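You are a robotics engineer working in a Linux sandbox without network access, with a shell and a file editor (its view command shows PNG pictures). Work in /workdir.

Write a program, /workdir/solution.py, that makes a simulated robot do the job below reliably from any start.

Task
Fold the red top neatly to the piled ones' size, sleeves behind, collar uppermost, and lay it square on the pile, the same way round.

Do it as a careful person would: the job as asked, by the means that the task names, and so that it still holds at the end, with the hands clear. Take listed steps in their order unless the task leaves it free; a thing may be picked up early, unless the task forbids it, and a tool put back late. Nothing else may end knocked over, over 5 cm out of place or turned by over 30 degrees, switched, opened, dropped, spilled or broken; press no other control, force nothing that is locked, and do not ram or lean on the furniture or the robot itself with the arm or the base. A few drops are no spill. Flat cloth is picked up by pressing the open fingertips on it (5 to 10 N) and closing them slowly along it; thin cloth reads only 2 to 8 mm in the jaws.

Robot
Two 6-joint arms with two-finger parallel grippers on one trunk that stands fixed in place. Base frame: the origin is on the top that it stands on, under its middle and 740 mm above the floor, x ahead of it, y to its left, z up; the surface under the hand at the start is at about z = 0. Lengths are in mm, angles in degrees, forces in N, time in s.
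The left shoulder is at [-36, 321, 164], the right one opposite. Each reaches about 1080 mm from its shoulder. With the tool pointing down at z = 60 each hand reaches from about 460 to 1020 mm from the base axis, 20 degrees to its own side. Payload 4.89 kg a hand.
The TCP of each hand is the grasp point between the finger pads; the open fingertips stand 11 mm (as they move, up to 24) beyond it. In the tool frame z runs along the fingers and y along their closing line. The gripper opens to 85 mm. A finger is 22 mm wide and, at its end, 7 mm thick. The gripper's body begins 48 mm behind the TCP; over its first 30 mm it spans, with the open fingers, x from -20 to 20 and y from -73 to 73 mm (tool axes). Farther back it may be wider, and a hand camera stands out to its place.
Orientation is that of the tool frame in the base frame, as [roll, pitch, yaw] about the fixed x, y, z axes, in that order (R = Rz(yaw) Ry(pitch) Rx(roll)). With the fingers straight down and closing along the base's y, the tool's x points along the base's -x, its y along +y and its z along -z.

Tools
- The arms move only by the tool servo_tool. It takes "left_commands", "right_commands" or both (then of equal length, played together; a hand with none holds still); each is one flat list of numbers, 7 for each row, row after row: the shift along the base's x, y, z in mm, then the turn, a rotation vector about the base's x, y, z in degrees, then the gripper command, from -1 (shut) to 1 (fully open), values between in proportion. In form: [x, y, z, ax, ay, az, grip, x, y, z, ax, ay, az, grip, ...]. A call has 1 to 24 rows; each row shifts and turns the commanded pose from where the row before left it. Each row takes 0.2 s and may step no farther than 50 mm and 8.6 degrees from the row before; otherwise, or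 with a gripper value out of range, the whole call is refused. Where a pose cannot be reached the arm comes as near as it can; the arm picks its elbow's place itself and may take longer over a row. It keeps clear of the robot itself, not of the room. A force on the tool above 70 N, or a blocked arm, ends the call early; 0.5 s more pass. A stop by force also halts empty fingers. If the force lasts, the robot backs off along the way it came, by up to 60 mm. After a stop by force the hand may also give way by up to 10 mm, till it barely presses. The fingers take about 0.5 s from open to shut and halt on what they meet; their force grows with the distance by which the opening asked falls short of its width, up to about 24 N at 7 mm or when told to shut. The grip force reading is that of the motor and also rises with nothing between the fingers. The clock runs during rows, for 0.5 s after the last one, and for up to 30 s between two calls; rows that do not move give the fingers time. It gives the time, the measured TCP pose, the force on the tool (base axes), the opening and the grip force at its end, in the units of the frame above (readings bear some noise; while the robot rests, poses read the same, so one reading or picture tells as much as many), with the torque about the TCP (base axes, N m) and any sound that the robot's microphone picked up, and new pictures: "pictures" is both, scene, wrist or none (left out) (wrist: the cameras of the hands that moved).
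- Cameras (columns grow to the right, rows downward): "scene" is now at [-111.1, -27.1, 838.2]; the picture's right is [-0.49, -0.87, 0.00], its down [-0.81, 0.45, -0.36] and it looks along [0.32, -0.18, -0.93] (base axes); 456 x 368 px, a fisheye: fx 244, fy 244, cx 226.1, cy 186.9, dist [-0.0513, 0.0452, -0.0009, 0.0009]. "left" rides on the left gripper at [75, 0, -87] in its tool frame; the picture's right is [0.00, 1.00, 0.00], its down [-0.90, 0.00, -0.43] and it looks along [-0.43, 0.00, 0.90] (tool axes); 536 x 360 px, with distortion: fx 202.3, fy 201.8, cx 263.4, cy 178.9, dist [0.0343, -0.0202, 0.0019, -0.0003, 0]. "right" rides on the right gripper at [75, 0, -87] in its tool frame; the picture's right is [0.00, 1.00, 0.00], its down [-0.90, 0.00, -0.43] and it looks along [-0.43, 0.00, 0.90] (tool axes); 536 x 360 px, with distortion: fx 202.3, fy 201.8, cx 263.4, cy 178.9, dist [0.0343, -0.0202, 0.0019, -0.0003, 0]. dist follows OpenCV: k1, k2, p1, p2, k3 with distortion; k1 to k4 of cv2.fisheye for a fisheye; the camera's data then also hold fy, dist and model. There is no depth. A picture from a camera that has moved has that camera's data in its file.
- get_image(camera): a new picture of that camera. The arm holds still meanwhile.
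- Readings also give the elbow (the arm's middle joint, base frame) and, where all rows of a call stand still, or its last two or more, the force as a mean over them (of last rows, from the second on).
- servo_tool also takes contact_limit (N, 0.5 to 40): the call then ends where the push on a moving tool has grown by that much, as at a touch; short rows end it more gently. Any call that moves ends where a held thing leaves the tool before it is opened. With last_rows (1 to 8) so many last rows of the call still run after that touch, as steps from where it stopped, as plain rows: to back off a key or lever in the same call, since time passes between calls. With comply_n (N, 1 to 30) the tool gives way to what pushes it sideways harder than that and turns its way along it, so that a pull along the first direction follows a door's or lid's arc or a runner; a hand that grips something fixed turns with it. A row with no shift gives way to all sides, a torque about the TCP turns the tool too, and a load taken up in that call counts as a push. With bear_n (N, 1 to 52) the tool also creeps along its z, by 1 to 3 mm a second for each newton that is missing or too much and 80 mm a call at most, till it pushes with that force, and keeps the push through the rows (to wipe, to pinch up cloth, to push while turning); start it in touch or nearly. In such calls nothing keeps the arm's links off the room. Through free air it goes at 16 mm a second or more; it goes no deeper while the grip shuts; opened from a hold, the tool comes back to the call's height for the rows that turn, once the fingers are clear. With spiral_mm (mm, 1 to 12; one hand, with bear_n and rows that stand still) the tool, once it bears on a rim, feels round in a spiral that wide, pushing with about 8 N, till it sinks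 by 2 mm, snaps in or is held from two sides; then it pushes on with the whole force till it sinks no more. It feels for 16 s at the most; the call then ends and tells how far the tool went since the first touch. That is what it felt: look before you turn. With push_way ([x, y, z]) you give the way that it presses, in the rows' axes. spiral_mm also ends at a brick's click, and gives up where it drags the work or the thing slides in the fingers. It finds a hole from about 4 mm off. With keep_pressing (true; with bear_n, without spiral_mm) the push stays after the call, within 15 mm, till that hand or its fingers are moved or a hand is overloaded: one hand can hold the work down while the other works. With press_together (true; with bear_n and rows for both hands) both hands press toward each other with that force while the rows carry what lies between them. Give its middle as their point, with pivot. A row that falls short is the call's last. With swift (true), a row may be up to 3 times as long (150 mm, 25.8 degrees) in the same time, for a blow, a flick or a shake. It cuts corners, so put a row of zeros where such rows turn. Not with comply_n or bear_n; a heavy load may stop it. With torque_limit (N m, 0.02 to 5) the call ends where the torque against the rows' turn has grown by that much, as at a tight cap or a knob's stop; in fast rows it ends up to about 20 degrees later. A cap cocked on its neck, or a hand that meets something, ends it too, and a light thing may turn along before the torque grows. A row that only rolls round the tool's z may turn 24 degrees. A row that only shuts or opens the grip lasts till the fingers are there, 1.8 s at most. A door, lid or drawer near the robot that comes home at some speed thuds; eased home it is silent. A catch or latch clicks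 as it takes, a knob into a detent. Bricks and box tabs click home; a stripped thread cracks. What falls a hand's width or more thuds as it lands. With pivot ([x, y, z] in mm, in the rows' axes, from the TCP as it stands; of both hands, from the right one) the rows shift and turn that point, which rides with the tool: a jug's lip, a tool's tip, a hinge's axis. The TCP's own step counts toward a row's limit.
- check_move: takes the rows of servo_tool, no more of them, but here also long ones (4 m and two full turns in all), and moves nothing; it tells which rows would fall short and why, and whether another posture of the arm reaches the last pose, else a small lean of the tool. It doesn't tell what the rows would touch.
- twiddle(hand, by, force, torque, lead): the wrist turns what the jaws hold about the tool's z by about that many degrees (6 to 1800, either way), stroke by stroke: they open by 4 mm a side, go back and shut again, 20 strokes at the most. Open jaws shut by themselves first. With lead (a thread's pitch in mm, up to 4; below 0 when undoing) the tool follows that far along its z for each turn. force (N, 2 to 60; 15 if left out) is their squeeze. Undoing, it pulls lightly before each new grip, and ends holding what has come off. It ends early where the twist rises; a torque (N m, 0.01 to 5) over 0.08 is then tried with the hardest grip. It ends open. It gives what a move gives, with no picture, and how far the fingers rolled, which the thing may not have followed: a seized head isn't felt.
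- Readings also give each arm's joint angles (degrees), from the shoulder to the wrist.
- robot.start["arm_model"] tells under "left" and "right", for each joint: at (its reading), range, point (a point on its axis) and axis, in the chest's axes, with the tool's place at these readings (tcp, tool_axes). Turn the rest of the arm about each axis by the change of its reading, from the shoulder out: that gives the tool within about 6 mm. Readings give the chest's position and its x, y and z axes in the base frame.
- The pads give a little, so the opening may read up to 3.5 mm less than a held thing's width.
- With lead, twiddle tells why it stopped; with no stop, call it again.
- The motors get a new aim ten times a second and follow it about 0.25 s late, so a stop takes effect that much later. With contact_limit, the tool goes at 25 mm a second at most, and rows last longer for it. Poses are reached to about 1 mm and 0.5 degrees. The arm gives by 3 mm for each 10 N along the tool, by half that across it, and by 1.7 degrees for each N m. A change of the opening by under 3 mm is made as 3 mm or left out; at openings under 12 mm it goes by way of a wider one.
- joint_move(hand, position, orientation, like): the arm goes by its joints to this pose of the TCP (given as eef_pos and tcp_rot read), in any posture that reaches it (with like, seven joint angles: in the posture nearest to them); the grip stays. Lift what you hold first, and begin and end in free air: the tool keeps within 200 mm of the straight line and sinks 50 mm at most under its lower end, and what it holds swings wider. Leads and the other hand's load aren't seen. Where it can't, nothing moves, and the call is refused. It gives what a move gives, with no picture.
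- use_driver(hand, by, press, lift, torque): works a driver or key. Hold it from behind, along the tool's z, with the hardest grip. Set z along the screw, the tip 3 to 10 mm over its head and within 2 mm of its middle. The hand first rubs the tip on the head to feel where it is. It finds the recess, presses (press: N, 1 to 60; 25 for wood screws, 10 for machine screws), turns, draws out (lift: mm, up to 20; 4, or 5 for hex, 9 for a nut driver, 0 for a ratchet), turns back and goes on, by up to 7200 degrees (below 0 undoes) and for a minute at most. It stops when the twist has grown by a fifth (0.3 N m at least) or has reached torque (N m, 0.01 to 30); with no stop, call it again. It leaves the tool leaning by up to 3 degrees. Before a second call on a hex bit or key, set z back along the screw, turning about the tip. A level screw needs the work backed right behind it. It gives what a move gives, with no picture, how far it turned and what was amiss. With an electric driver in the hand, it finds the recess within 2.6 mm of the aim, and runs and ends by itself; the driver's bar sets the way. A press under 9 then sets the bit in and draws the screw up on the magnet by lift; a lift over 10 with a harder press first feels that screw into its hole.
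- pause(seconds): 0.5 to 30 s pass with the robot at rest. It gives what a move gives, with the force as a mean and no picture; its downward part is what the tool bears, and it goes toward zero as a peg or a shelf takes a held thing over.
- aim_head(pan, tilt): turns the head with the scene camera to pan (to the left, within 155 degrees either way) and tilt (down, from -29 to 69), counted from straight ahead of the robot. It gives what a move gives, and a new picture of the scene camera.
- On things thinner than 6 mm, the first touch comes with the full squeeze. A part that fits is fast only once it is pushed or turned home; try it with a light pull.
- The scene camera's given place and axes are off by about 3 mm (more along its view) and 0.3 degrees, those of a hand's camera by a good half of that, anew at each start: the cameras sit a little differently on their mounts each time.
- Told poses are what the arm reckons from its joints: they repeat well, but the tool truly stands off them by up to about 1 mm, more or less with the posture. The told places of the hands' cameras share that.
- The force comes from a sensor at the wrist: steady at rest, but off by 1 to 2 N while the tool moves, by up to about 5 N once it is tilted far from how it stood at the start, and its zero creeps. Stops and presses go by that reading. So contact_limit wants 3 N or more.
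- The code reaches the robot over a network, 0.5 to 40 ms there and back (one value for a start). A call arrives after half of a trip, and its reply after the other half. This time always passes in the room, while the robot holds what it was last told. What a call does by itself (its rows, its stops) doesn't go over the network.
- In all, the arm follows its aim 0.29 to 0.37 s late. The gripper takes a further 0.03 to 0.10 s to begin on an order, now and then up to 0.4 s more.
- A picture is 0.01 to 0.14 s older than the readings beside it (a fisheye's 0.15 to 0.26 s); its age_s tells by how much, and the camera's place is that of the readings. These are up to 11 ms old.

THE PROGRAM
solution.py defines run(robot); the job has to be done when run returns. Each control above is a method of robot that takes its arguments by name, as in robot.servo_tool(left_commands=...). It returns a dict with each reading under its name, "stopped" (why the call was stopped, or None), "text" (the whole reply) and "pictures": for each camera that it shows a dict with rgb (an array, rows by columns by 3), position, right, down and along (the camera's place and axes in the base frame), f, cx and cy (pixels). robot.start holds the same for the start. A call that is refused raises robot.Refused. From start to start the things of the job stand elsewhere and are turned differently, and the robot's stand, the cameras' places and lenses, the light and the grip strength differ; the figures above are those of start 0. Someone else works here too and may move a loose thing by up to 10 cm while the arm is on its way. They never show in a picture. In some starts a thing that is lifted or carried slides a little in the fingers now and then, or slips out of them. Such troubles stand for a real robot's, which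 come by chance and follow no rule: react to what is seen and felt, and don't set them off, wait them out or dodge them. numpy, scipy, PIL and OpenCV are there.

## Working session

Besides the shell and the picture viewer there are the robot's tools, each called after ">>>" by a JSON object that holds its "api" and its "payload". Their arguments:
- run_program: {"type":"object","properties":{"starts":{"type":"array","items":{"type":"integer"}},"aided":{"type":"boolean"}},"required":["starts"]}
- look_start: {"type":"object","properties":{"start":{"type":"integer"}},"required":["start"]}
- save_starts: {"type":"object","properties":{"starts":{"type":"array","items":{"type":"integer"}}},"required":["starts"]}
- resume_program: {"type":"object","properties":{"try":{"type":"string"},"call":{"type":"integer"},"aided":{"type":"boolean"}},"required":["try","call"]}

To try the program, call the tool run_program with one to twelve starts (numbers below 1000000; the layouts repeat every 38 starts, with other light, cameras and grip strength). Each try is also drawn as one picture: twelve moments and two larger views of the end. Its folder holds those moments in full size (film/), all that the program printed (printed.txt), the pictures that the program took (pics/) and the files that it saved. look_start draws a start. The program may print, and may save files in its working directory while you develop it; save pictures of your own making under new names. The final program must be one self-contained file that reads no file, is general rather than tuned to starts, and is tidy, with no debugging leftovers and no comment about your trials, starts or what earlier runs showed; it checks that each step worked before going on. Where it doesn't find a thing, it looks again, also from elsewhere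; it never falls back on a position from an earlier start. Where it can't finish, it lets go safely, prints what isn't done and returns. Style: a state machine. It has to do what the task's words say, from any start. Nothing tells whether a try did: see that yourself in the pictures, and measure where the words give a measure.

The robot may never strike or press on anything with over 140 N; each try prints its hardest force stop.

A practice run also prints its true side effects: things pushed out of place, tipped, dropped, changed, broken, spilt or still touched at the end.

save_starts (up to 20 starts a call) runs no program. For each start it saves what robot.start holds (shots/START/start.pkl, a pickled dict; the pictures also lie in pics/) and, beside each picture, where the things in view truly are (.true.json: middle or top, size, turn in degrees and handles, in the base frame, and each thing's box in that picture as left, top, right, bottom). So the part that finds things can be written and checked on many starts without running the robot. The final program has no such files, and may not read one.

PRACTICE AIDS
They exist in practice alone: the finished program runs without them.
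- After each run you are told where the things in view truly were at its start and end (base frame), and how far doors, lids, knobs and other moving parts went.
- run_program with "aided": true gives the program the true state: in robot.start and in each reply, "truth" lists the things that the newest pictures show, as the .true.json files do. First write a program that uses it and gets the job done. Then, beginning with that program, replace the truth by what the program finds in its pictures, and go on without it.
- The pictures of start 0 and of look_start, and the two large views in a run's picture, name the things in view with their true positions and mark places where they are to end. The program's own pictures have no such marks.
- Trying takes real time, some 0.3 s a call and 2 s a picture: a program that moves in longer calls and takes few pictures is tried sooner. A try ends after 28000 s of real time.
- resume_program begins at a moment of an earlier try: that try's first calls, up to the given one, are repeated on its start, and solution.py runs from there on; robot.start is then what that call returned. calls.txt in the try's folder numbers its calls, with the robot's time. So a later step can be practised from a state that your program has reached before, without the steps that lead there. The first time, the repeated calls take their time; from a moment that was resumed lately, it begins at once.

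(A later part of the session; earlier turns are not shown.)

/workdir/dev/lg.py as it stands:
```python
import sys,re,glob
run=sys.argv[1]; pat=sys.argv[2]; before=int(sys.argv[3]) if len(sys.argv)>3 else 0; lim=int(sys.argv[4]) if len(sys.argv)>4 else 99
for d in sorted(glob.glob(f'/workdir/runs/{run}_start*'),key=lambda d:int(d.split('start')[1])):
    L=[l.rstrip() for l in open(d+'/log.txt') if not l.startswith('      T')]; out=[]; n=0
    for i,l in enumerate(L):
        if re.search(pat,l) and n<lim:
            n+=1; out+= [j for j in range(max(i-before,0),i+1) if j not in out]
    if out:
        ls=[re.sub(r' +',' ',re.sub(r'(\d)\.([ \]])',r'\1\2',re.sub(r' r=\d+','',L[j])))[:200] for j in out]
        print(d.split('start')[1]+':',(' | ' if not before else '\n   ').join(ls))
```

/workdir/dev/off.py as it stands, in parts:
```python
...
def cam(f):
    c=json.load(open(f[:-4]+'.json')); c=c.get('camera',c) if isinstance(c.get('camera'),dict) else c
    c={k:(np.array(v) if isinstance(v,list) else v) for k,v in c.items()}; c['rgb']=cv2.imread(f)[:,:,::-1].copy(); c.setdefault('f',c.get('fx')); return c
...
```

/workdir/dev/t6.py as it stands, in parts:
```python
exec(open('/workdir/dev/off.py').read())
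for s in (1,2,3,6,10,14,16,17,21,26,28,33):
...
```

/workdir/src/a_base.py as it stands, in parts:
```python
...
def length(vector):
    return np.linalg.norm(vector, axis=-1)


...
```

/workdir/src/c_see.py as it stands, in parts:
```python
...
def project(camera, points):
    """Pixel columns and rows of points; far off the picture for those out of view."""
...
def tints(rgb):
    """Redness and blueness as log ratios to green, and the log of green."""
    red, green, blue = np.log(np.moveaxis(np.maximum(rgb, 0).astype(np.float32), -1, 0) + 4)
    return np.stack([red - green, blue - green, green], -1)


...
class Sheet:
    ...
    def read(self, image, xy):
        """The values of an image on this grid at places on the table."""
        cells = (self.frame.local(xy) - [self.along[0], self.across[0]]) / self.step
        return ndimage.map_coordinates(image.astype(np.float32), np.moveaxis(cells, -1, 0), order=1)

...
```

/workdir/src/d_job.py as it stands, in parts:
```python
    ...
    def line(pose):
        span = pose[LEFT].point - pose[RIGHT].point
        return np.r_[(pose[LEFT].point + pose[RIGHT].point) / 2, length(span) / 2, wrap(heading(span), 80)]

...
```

```bash
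cd /workdir && cat dev/mo.py | head -20; python3 dev/mo.py 6 260 'runs/014_start*/s*_hem.png'
```

```text
import sys,cv2,numpy as np,glob
def mont(files,cols,out='dev/v.png',w=620):
    ims=[]
    for f in files:
        im=cv2.imread(f); 
        if im is None: continue
        h=int(w*0.75); s=min(w/im.shape[1],h/im.shape[0]); im=cv2.resize(im,None,fx=s,fy=s,interpolation=cv2.INTER_CUBIC if s>1 else cv2.INTER_AREA)
        c=np.zeros((h,w,3),np.uint8); c[:im.shape[0],:im.shape[1]]=im[:h,:w]
        p=f.split('/'); cv2.putText(c,(p[1] if len(p)>2 else '')+' '+p[-1][:-4],(4,16),0,0.5,(0,255,255),1,cv2.LINE_AA); ims.append(c)
    while len(ims)%cols: ims.append(np.zeros_like(ims[0]))
    cv2.imwrite(out,np.vstack([np.hstack(ims[i:i+cols]) for i in range(0,len(ims),cols)]))
if __name__=='__main__':
    mont([g for f in sys.argv[3:] for g in sorted(glob.glob(f))],int(sys.argv[1]),w=int(sys.argv[2]))
```

View /workdir/dev/v.png

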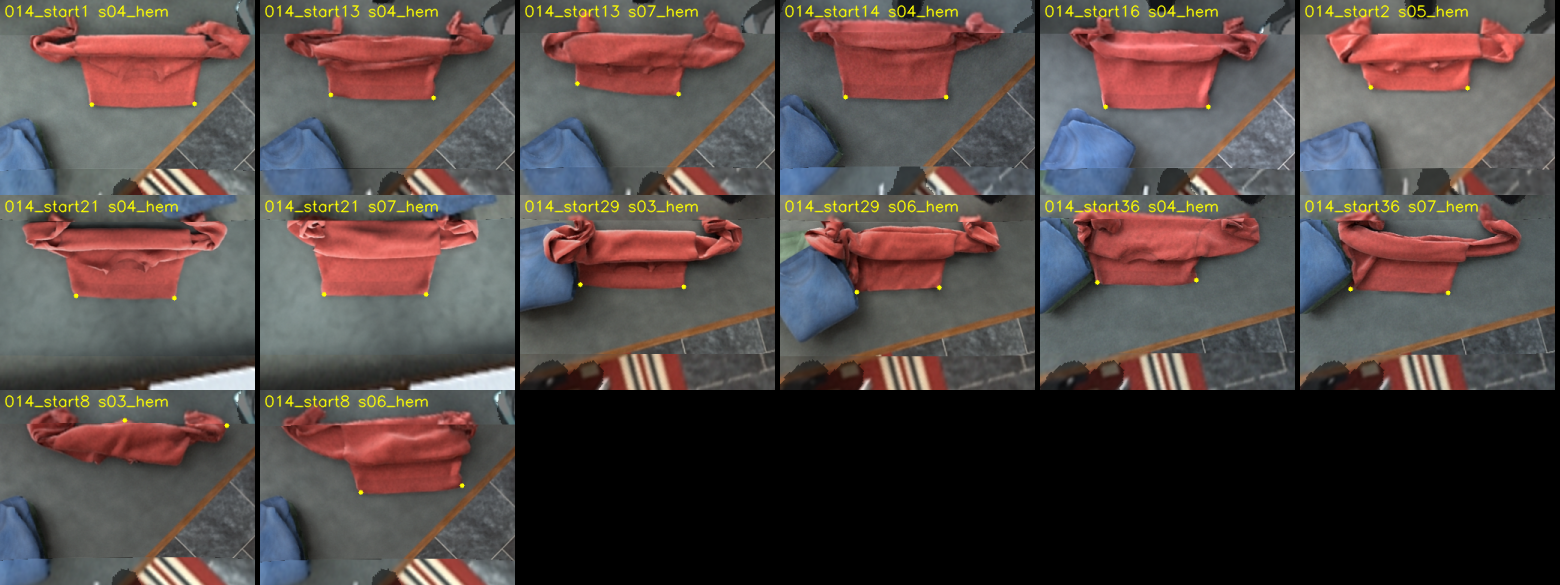

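```bash
cd /workdir && python3 dev/mo.py 5 310 'runs/014_start16/pics/0[0-2]*_scene.png' 'runs/014_start29/pics/0[0-3]*_scene.png'; grep -v "^      T" runs/014_start16/log.txt | cut -c1-130 | sed -n 22,42p
```

```text
#9 servo7 t=21.0 r=51 [450. 470. 340.] w85.3 f[-0.  0.  1.] [ 450. -471.  341.] w85.3 f[-1. -0. -0.]
#10 servo6 t=23.2 r=62 [450. 470. 340.] w85.3 f[-0.  0.  1.] [182.  27.  67.] w60.3 f[ 1. -0. -0.]
#11 servo4 t=25.7 r=198 [450. 470. 340.] w85.3 f[-0.  0.  0.] [184.  29.  31.] w9.9 f[2. 2. 9.]
STATE hand_over
place trail right [200. 240.] -60 4
#12 servo24 t=32.5 r=568 [450. 470. 340.] w85.3 f[-0.  0.  1.] [370. -55. 446.] w9.3 f[-0.  0. -1.]
#13 servo2 t=33.6 r=621 [450. 470. 340.] w85.3 f[-0.  0.  0.] [ 411. -127.  376.] w9.3 f[-1. -1. -1.]
tip [64. 20.] -15.6 hang 646.6
#14 servo5 t=35.4 r=683 [263. 174.  64.] w64.4 f[-0.  0.  1.] [ 411. -127.  376.] w9.3 f[-0. -1. -1.]
#15 servo4 t=37.5 r=759 [264. 174.  25.] w6.7 f[-1. -0.  5.] [ 411. -126.  376.] w9.3 f[ 0. -0. -1.]
STATE stretch
place hem [360.  20.] 180.0 2
#16 servo8 t=40.4 r=896 [400. 367. 493.] w6.7 f[ 0. -4. -0.] [ 403. -328.  494.] w9.3 f[ 0.  3. -1.]
#17 servo14 t=42.1 r=943 [400. 382. 493.] w6.7 f[ 0. -6.  0.] [ 403. -343.  495.] w9.3 f[-0.  5. -1.] stopped in row 4 (left hand)
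ASTRAY left 98 [400. 480. 470.] [0. 0.]
ASTRAY right 97 [ 400. -440.  470.] [8. 0.]
taut True 725.1
STATE hand_over
place trail left [340. -20.] 105 2
#18 servo1 t=43.1 r=960 [400. 383. 494.] w6.7 f[ 0. -6. -0.] [ 404. -344.  494.] w9.3 f[-0.  6. -2.]
#19 servo3 t=44.6 r=990 [366. 295. 494.] w6.7 f[0. 0. 0.] [ 354. -111.  495.] w8.7 f[-0. -1. -1.]
```

View /workdir/dev/v.png

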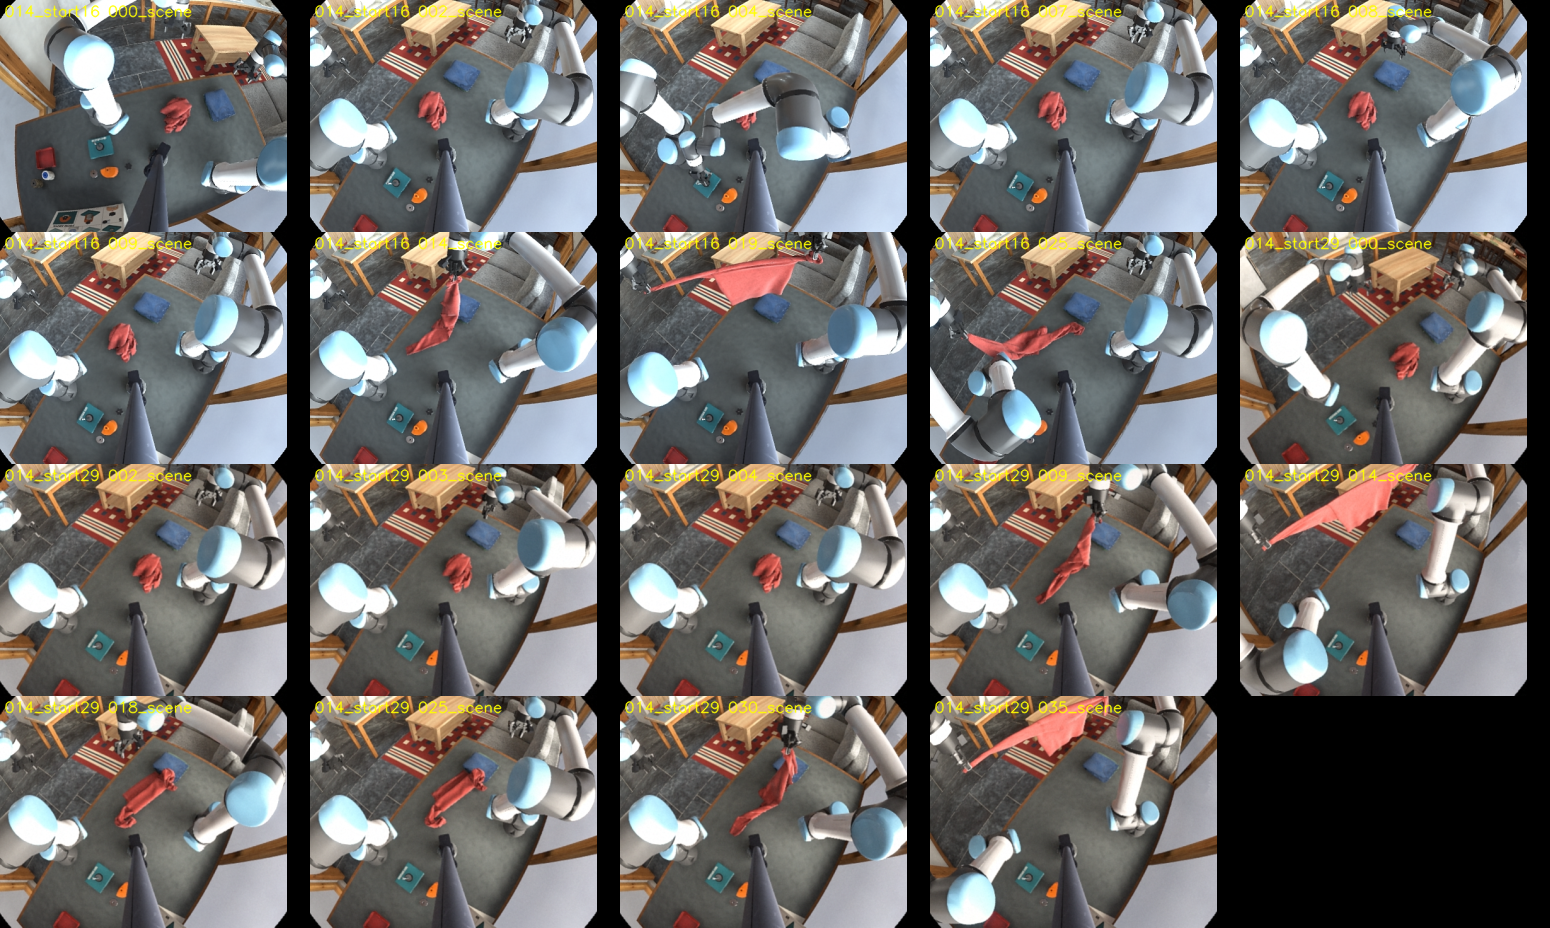

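```bash
cd /workdir && grep -v "^      T" runs/014_start16/log.txt | cut -c1-130 | sed -n 44,58p;  python3 dev/lg.py 014 'PRINT.*(stretch|caught)' 5 3
```

```text
#21 servo5 t=48.0 r=1035 [366. 294. 494.] w6.7 f[ 0.  0. -0.] [ 450. -472.  349.] w60.0 f[-0. -1. -0.]
#22 servo22 t=53.5 r=1096 [234. 387. 375.] w6.7 f[ 0. -0.  0.] [ 450. -472.  349.] w60.0 f[-1. -1. -0.]
tip [-155.   38.] -31.0 hang 866.3
#23 servo5 t=55.4 r=1114 [234. 387. 375.] w6.7 f[ 0. -1.  0.] [ 342. -154.   67.] w63.5 f[-1. -2.  5.]
#24 servo4 t=57.5 r=1135 [235. 387. 375.] w6.7 f[ 0. -1.  0.] [ 343. -153.   28.] w9.9 f[ 1. -0.  3.]
STATE stretch
#25 servo8 t=59.9 r=1175 [403. 406. 495.] w6.7 f[-1. -0. -0.] [ 406. -361.  496.] w4.9 f[ 0.  0. -1.]
#26 servo10 t=62.7 r=1210 [403. 453. 494.] w6.7 f[-0. -3.  0.] [ 407. -408.  496.] w4.9 f[ 0.  2. -1.] stopped in row 8 (left hand
ASTRAY left 27 [400. 480. 470.] [8. 0.]
ASTRAY right 27 [ 400. -440.  470.] [15. 13.]
taut True 865.7
#27 servo17 t=67.0 r=1271 [153. 201.  65.] w6.7 f[-0.  0.  0.] [ 160. -152.   65.] w4.9 f[ 0. -2. -1.]
#28 servo4 t=68.5 r=1283 [152. 200. 154.] w55.7 f[-0. -0.  0.] [ 157. -151.  163.] w55.7 f[-0. -1. -1.]
STATE take_hem
place lane [100. 260.] -45.0 4
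14: STATE stretch
   place hem [340 0] 180.0 1
   #11 servo9 t=26.2 [380 362 494] w0.0 f[-0 -0 0] [ 382 -365 494] w6.8 f[ 0 0 -1] stopped in row 9 (left hand): the held thing left the tool; the commanded pose is now the measured one
   ASTRAY left 2 [380 363 470] [0 0]
   ASTRAY right 2 [ 380 -363 470] [8 0]
   PRINT stretch: the cloth slipped out of the fingers
   STATE stretch
   #58 servo8 t=141.8 [382 383 495] w5.1 f[-1 -2 -1] [ 383 -387 494] w4.1 f[-1 4 -0]
   #59 servo10 t=143.7 [382 421 496] w0.0 f[-0 0 -0] [ 383 -424 495] w4.1 f[ 0 0 -0] stopped in row 5 (left hand): the held thing left the tool; the commanded pose is now the measured one
   ASTRAY left 36 [380 460 470] [ 4 -6]
   ASTRAY right 37 [ 380 -460 470] [8 0]
   PRINT stretch: the cloth slipped out of the fingers
   #62 servo1 t=147.7 [382 421 494] w50.0 f[-0 0 -0] [ 270 -207 188] w50.0 f[ 1 1 -1]
   STATE take_heap
   #63 servo5 t=149.4 [450 470 351] w50.0 f[-0 -0 0] [ 450 -471 351] w50.0 f[0 1 0]
   #64 servo3 t=150.9 [450 470 351] w50.0 f[-0 0 -1] [ 502 -272 117] w60.5 f[0 0 0]
   #65 servo4 t=152.9 [450 470 351] w50.0 f[ 0 -0 -0] [ 502 -272 77] w0.0 f[-0 1 -0]
   PRINT take_heap: a pinch caught no cloth
21: place hem [580 -20] 170.0 0
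   #11 servo9 t=31.4 [686 352 494] w5.8 f[-0 -1 -1] [ 551 -405 495] w6.5 f[-0 1 -1]
   #12 servo10 t=33.8 [694 399 494] w5.8 f[-0 -0 -2] [ 543 -452 494] w0.0 f[-0 -0 0] stopped in row 7 (right hand): the held thing left the tool; the commanded pose is now the measured one
   ASTRAY left 27 [699 426 470] [0 0]
   ASTRAY right 28 [ 540 -480 470] [0 0]
   PRINT stretch: the cloth slipped out of the fingers
36: STATE stretch
   #61 servo10 t=155.0 [301 281 494] w5.9 f[ 2 -3 -0] [ 648 -319 493] w8.2 f[-1 2 1]
   #62 servo14 t=156.9 [283 313 494] w0.0 f[ 0 -0 -0] [ 667 -353 494] w8.2 f[ 0 0 -1] stopped in row 5 (left hand): the held thing left the tool; the commanded pose is now the measured one
   ASTRAY left 76 [245 378 470] [0 0]
   ASTRAY right 76 [ 705 -418 470] [0 0]
   PRINT stretch: the cloth slipped out of the fingers
```

```bash
cd /workdir && python3 dev/mo.py 10 155 'runs/014_start*/s*_tip.png' >/dev/null; python3 - <<'E'
import glob,cv2,numpy as np
fs=sorted(glob.glob('/workdir/runs/014_start*/s*_tip.png'))
ims=[]
for f in fs:
    im=cv2.imread(f); cv2.putText(im,f.split('start')[1][:6],(2,12),0,.45,(0,255,255)); ims.append(im)
while len(ims)%12: ims.append(ims[0]*0)
cv2.imwrite('/workdir/dev/v.png',np.vstack([np.hstack(ims[i:i+12]) for i in range(0,len(ims),12)]))
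E
```

```text
(no output)
```

View /workdir/dev/v.png

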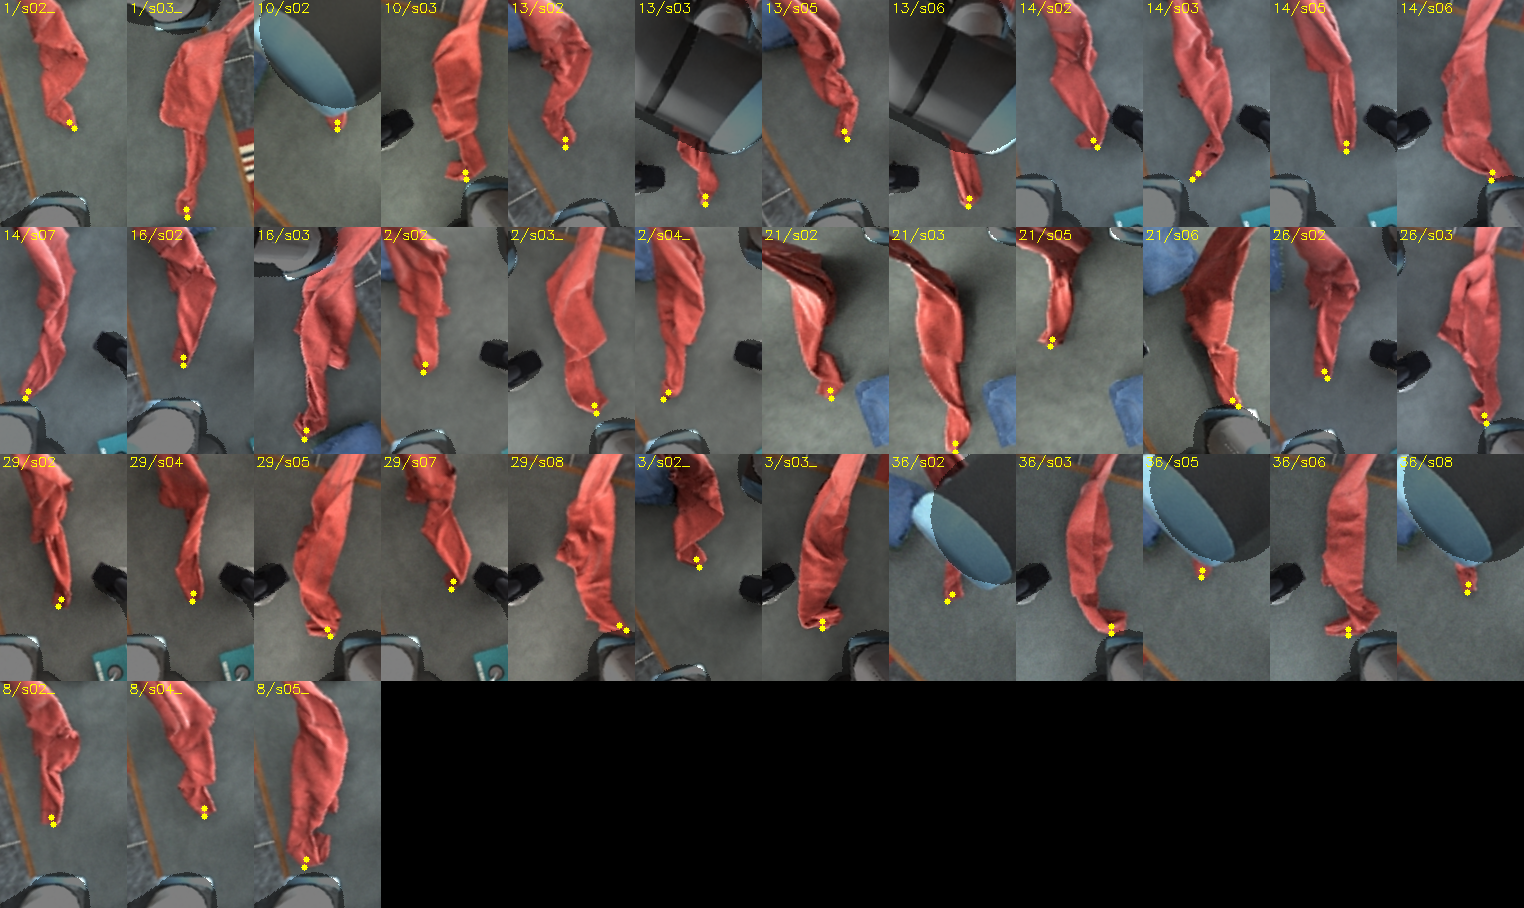

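```bash
cd /workdir && cat > dev/t7.py <<'E'
exec(open('/workdir/dev/off.py').read())
import re
ims=[]
for d in sorted(glob.glob('runs/014_start*')):
    L=[l for l in open(d+'/log.txt') if l.startswith('#') or l.startswith('taut')]
    pics={}
    for f in glob.glob(d+'/pics/*scene.png'): pics[int(os.path.basename(f)[:3])]=f
    for i,l in enumerate(L):
        if l.startswith('taut') and float(l.split()[2])>780:
            n=int(L[i-1][1:].split()[0]); P=[np.array(x.split(),float) for x in re.findall(r'\[([^\]]*)\] w',L[i-1])]
            # picture numbers run ahead of call numbers: take the one whose json time matches order
            cand=[k for k in sorted(pics) if k>=n]
            best=None
            for k in cand[:4]:
                c=cam(pics[k]); mid=(P[0]+P[1])/2; u=(P[0]-P[1]); u/=length(u)
                g=mid+np.arange(-460,460,3.)[None,:,None]*-u+np.arange(-10,470,3.)[:,None,None]*np.array([0,0,-1.])
                im=cv2.remap(c['rgb'],*project(c,g),cv2.INTER_CUBIC); t=tints(im); sc=((t[...,0]>.5)&(t[...,2]>3.8))[20:90,100:200].mean()
                if best is None or sc>best[0]: best=(sc,im)
            im=best[1][:,:,::-1].copy(); cv2.line(im,(153,0),(153,200),(0,255,255))
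            for z in (100,200,300,400): cv2.line(im,(0,(z+10+24)//3),(10,(z+10+24)//3),(0,255,255))
            cv2.putText(im,d.split('start')[1]+' '+l.split()[2],(2,150),0,.45,(0,255,255)); ims.append(im)
while len(ims)%5: ims.append(ims[0]*0)
cv2.imwrite('/workdir/dev/v.png',np.vstack([np.hstack(ims[i:i+5]) for i in range(0,len(ims),5)]))
E
python3 dev/t7.py
```

```text
(no output)
```

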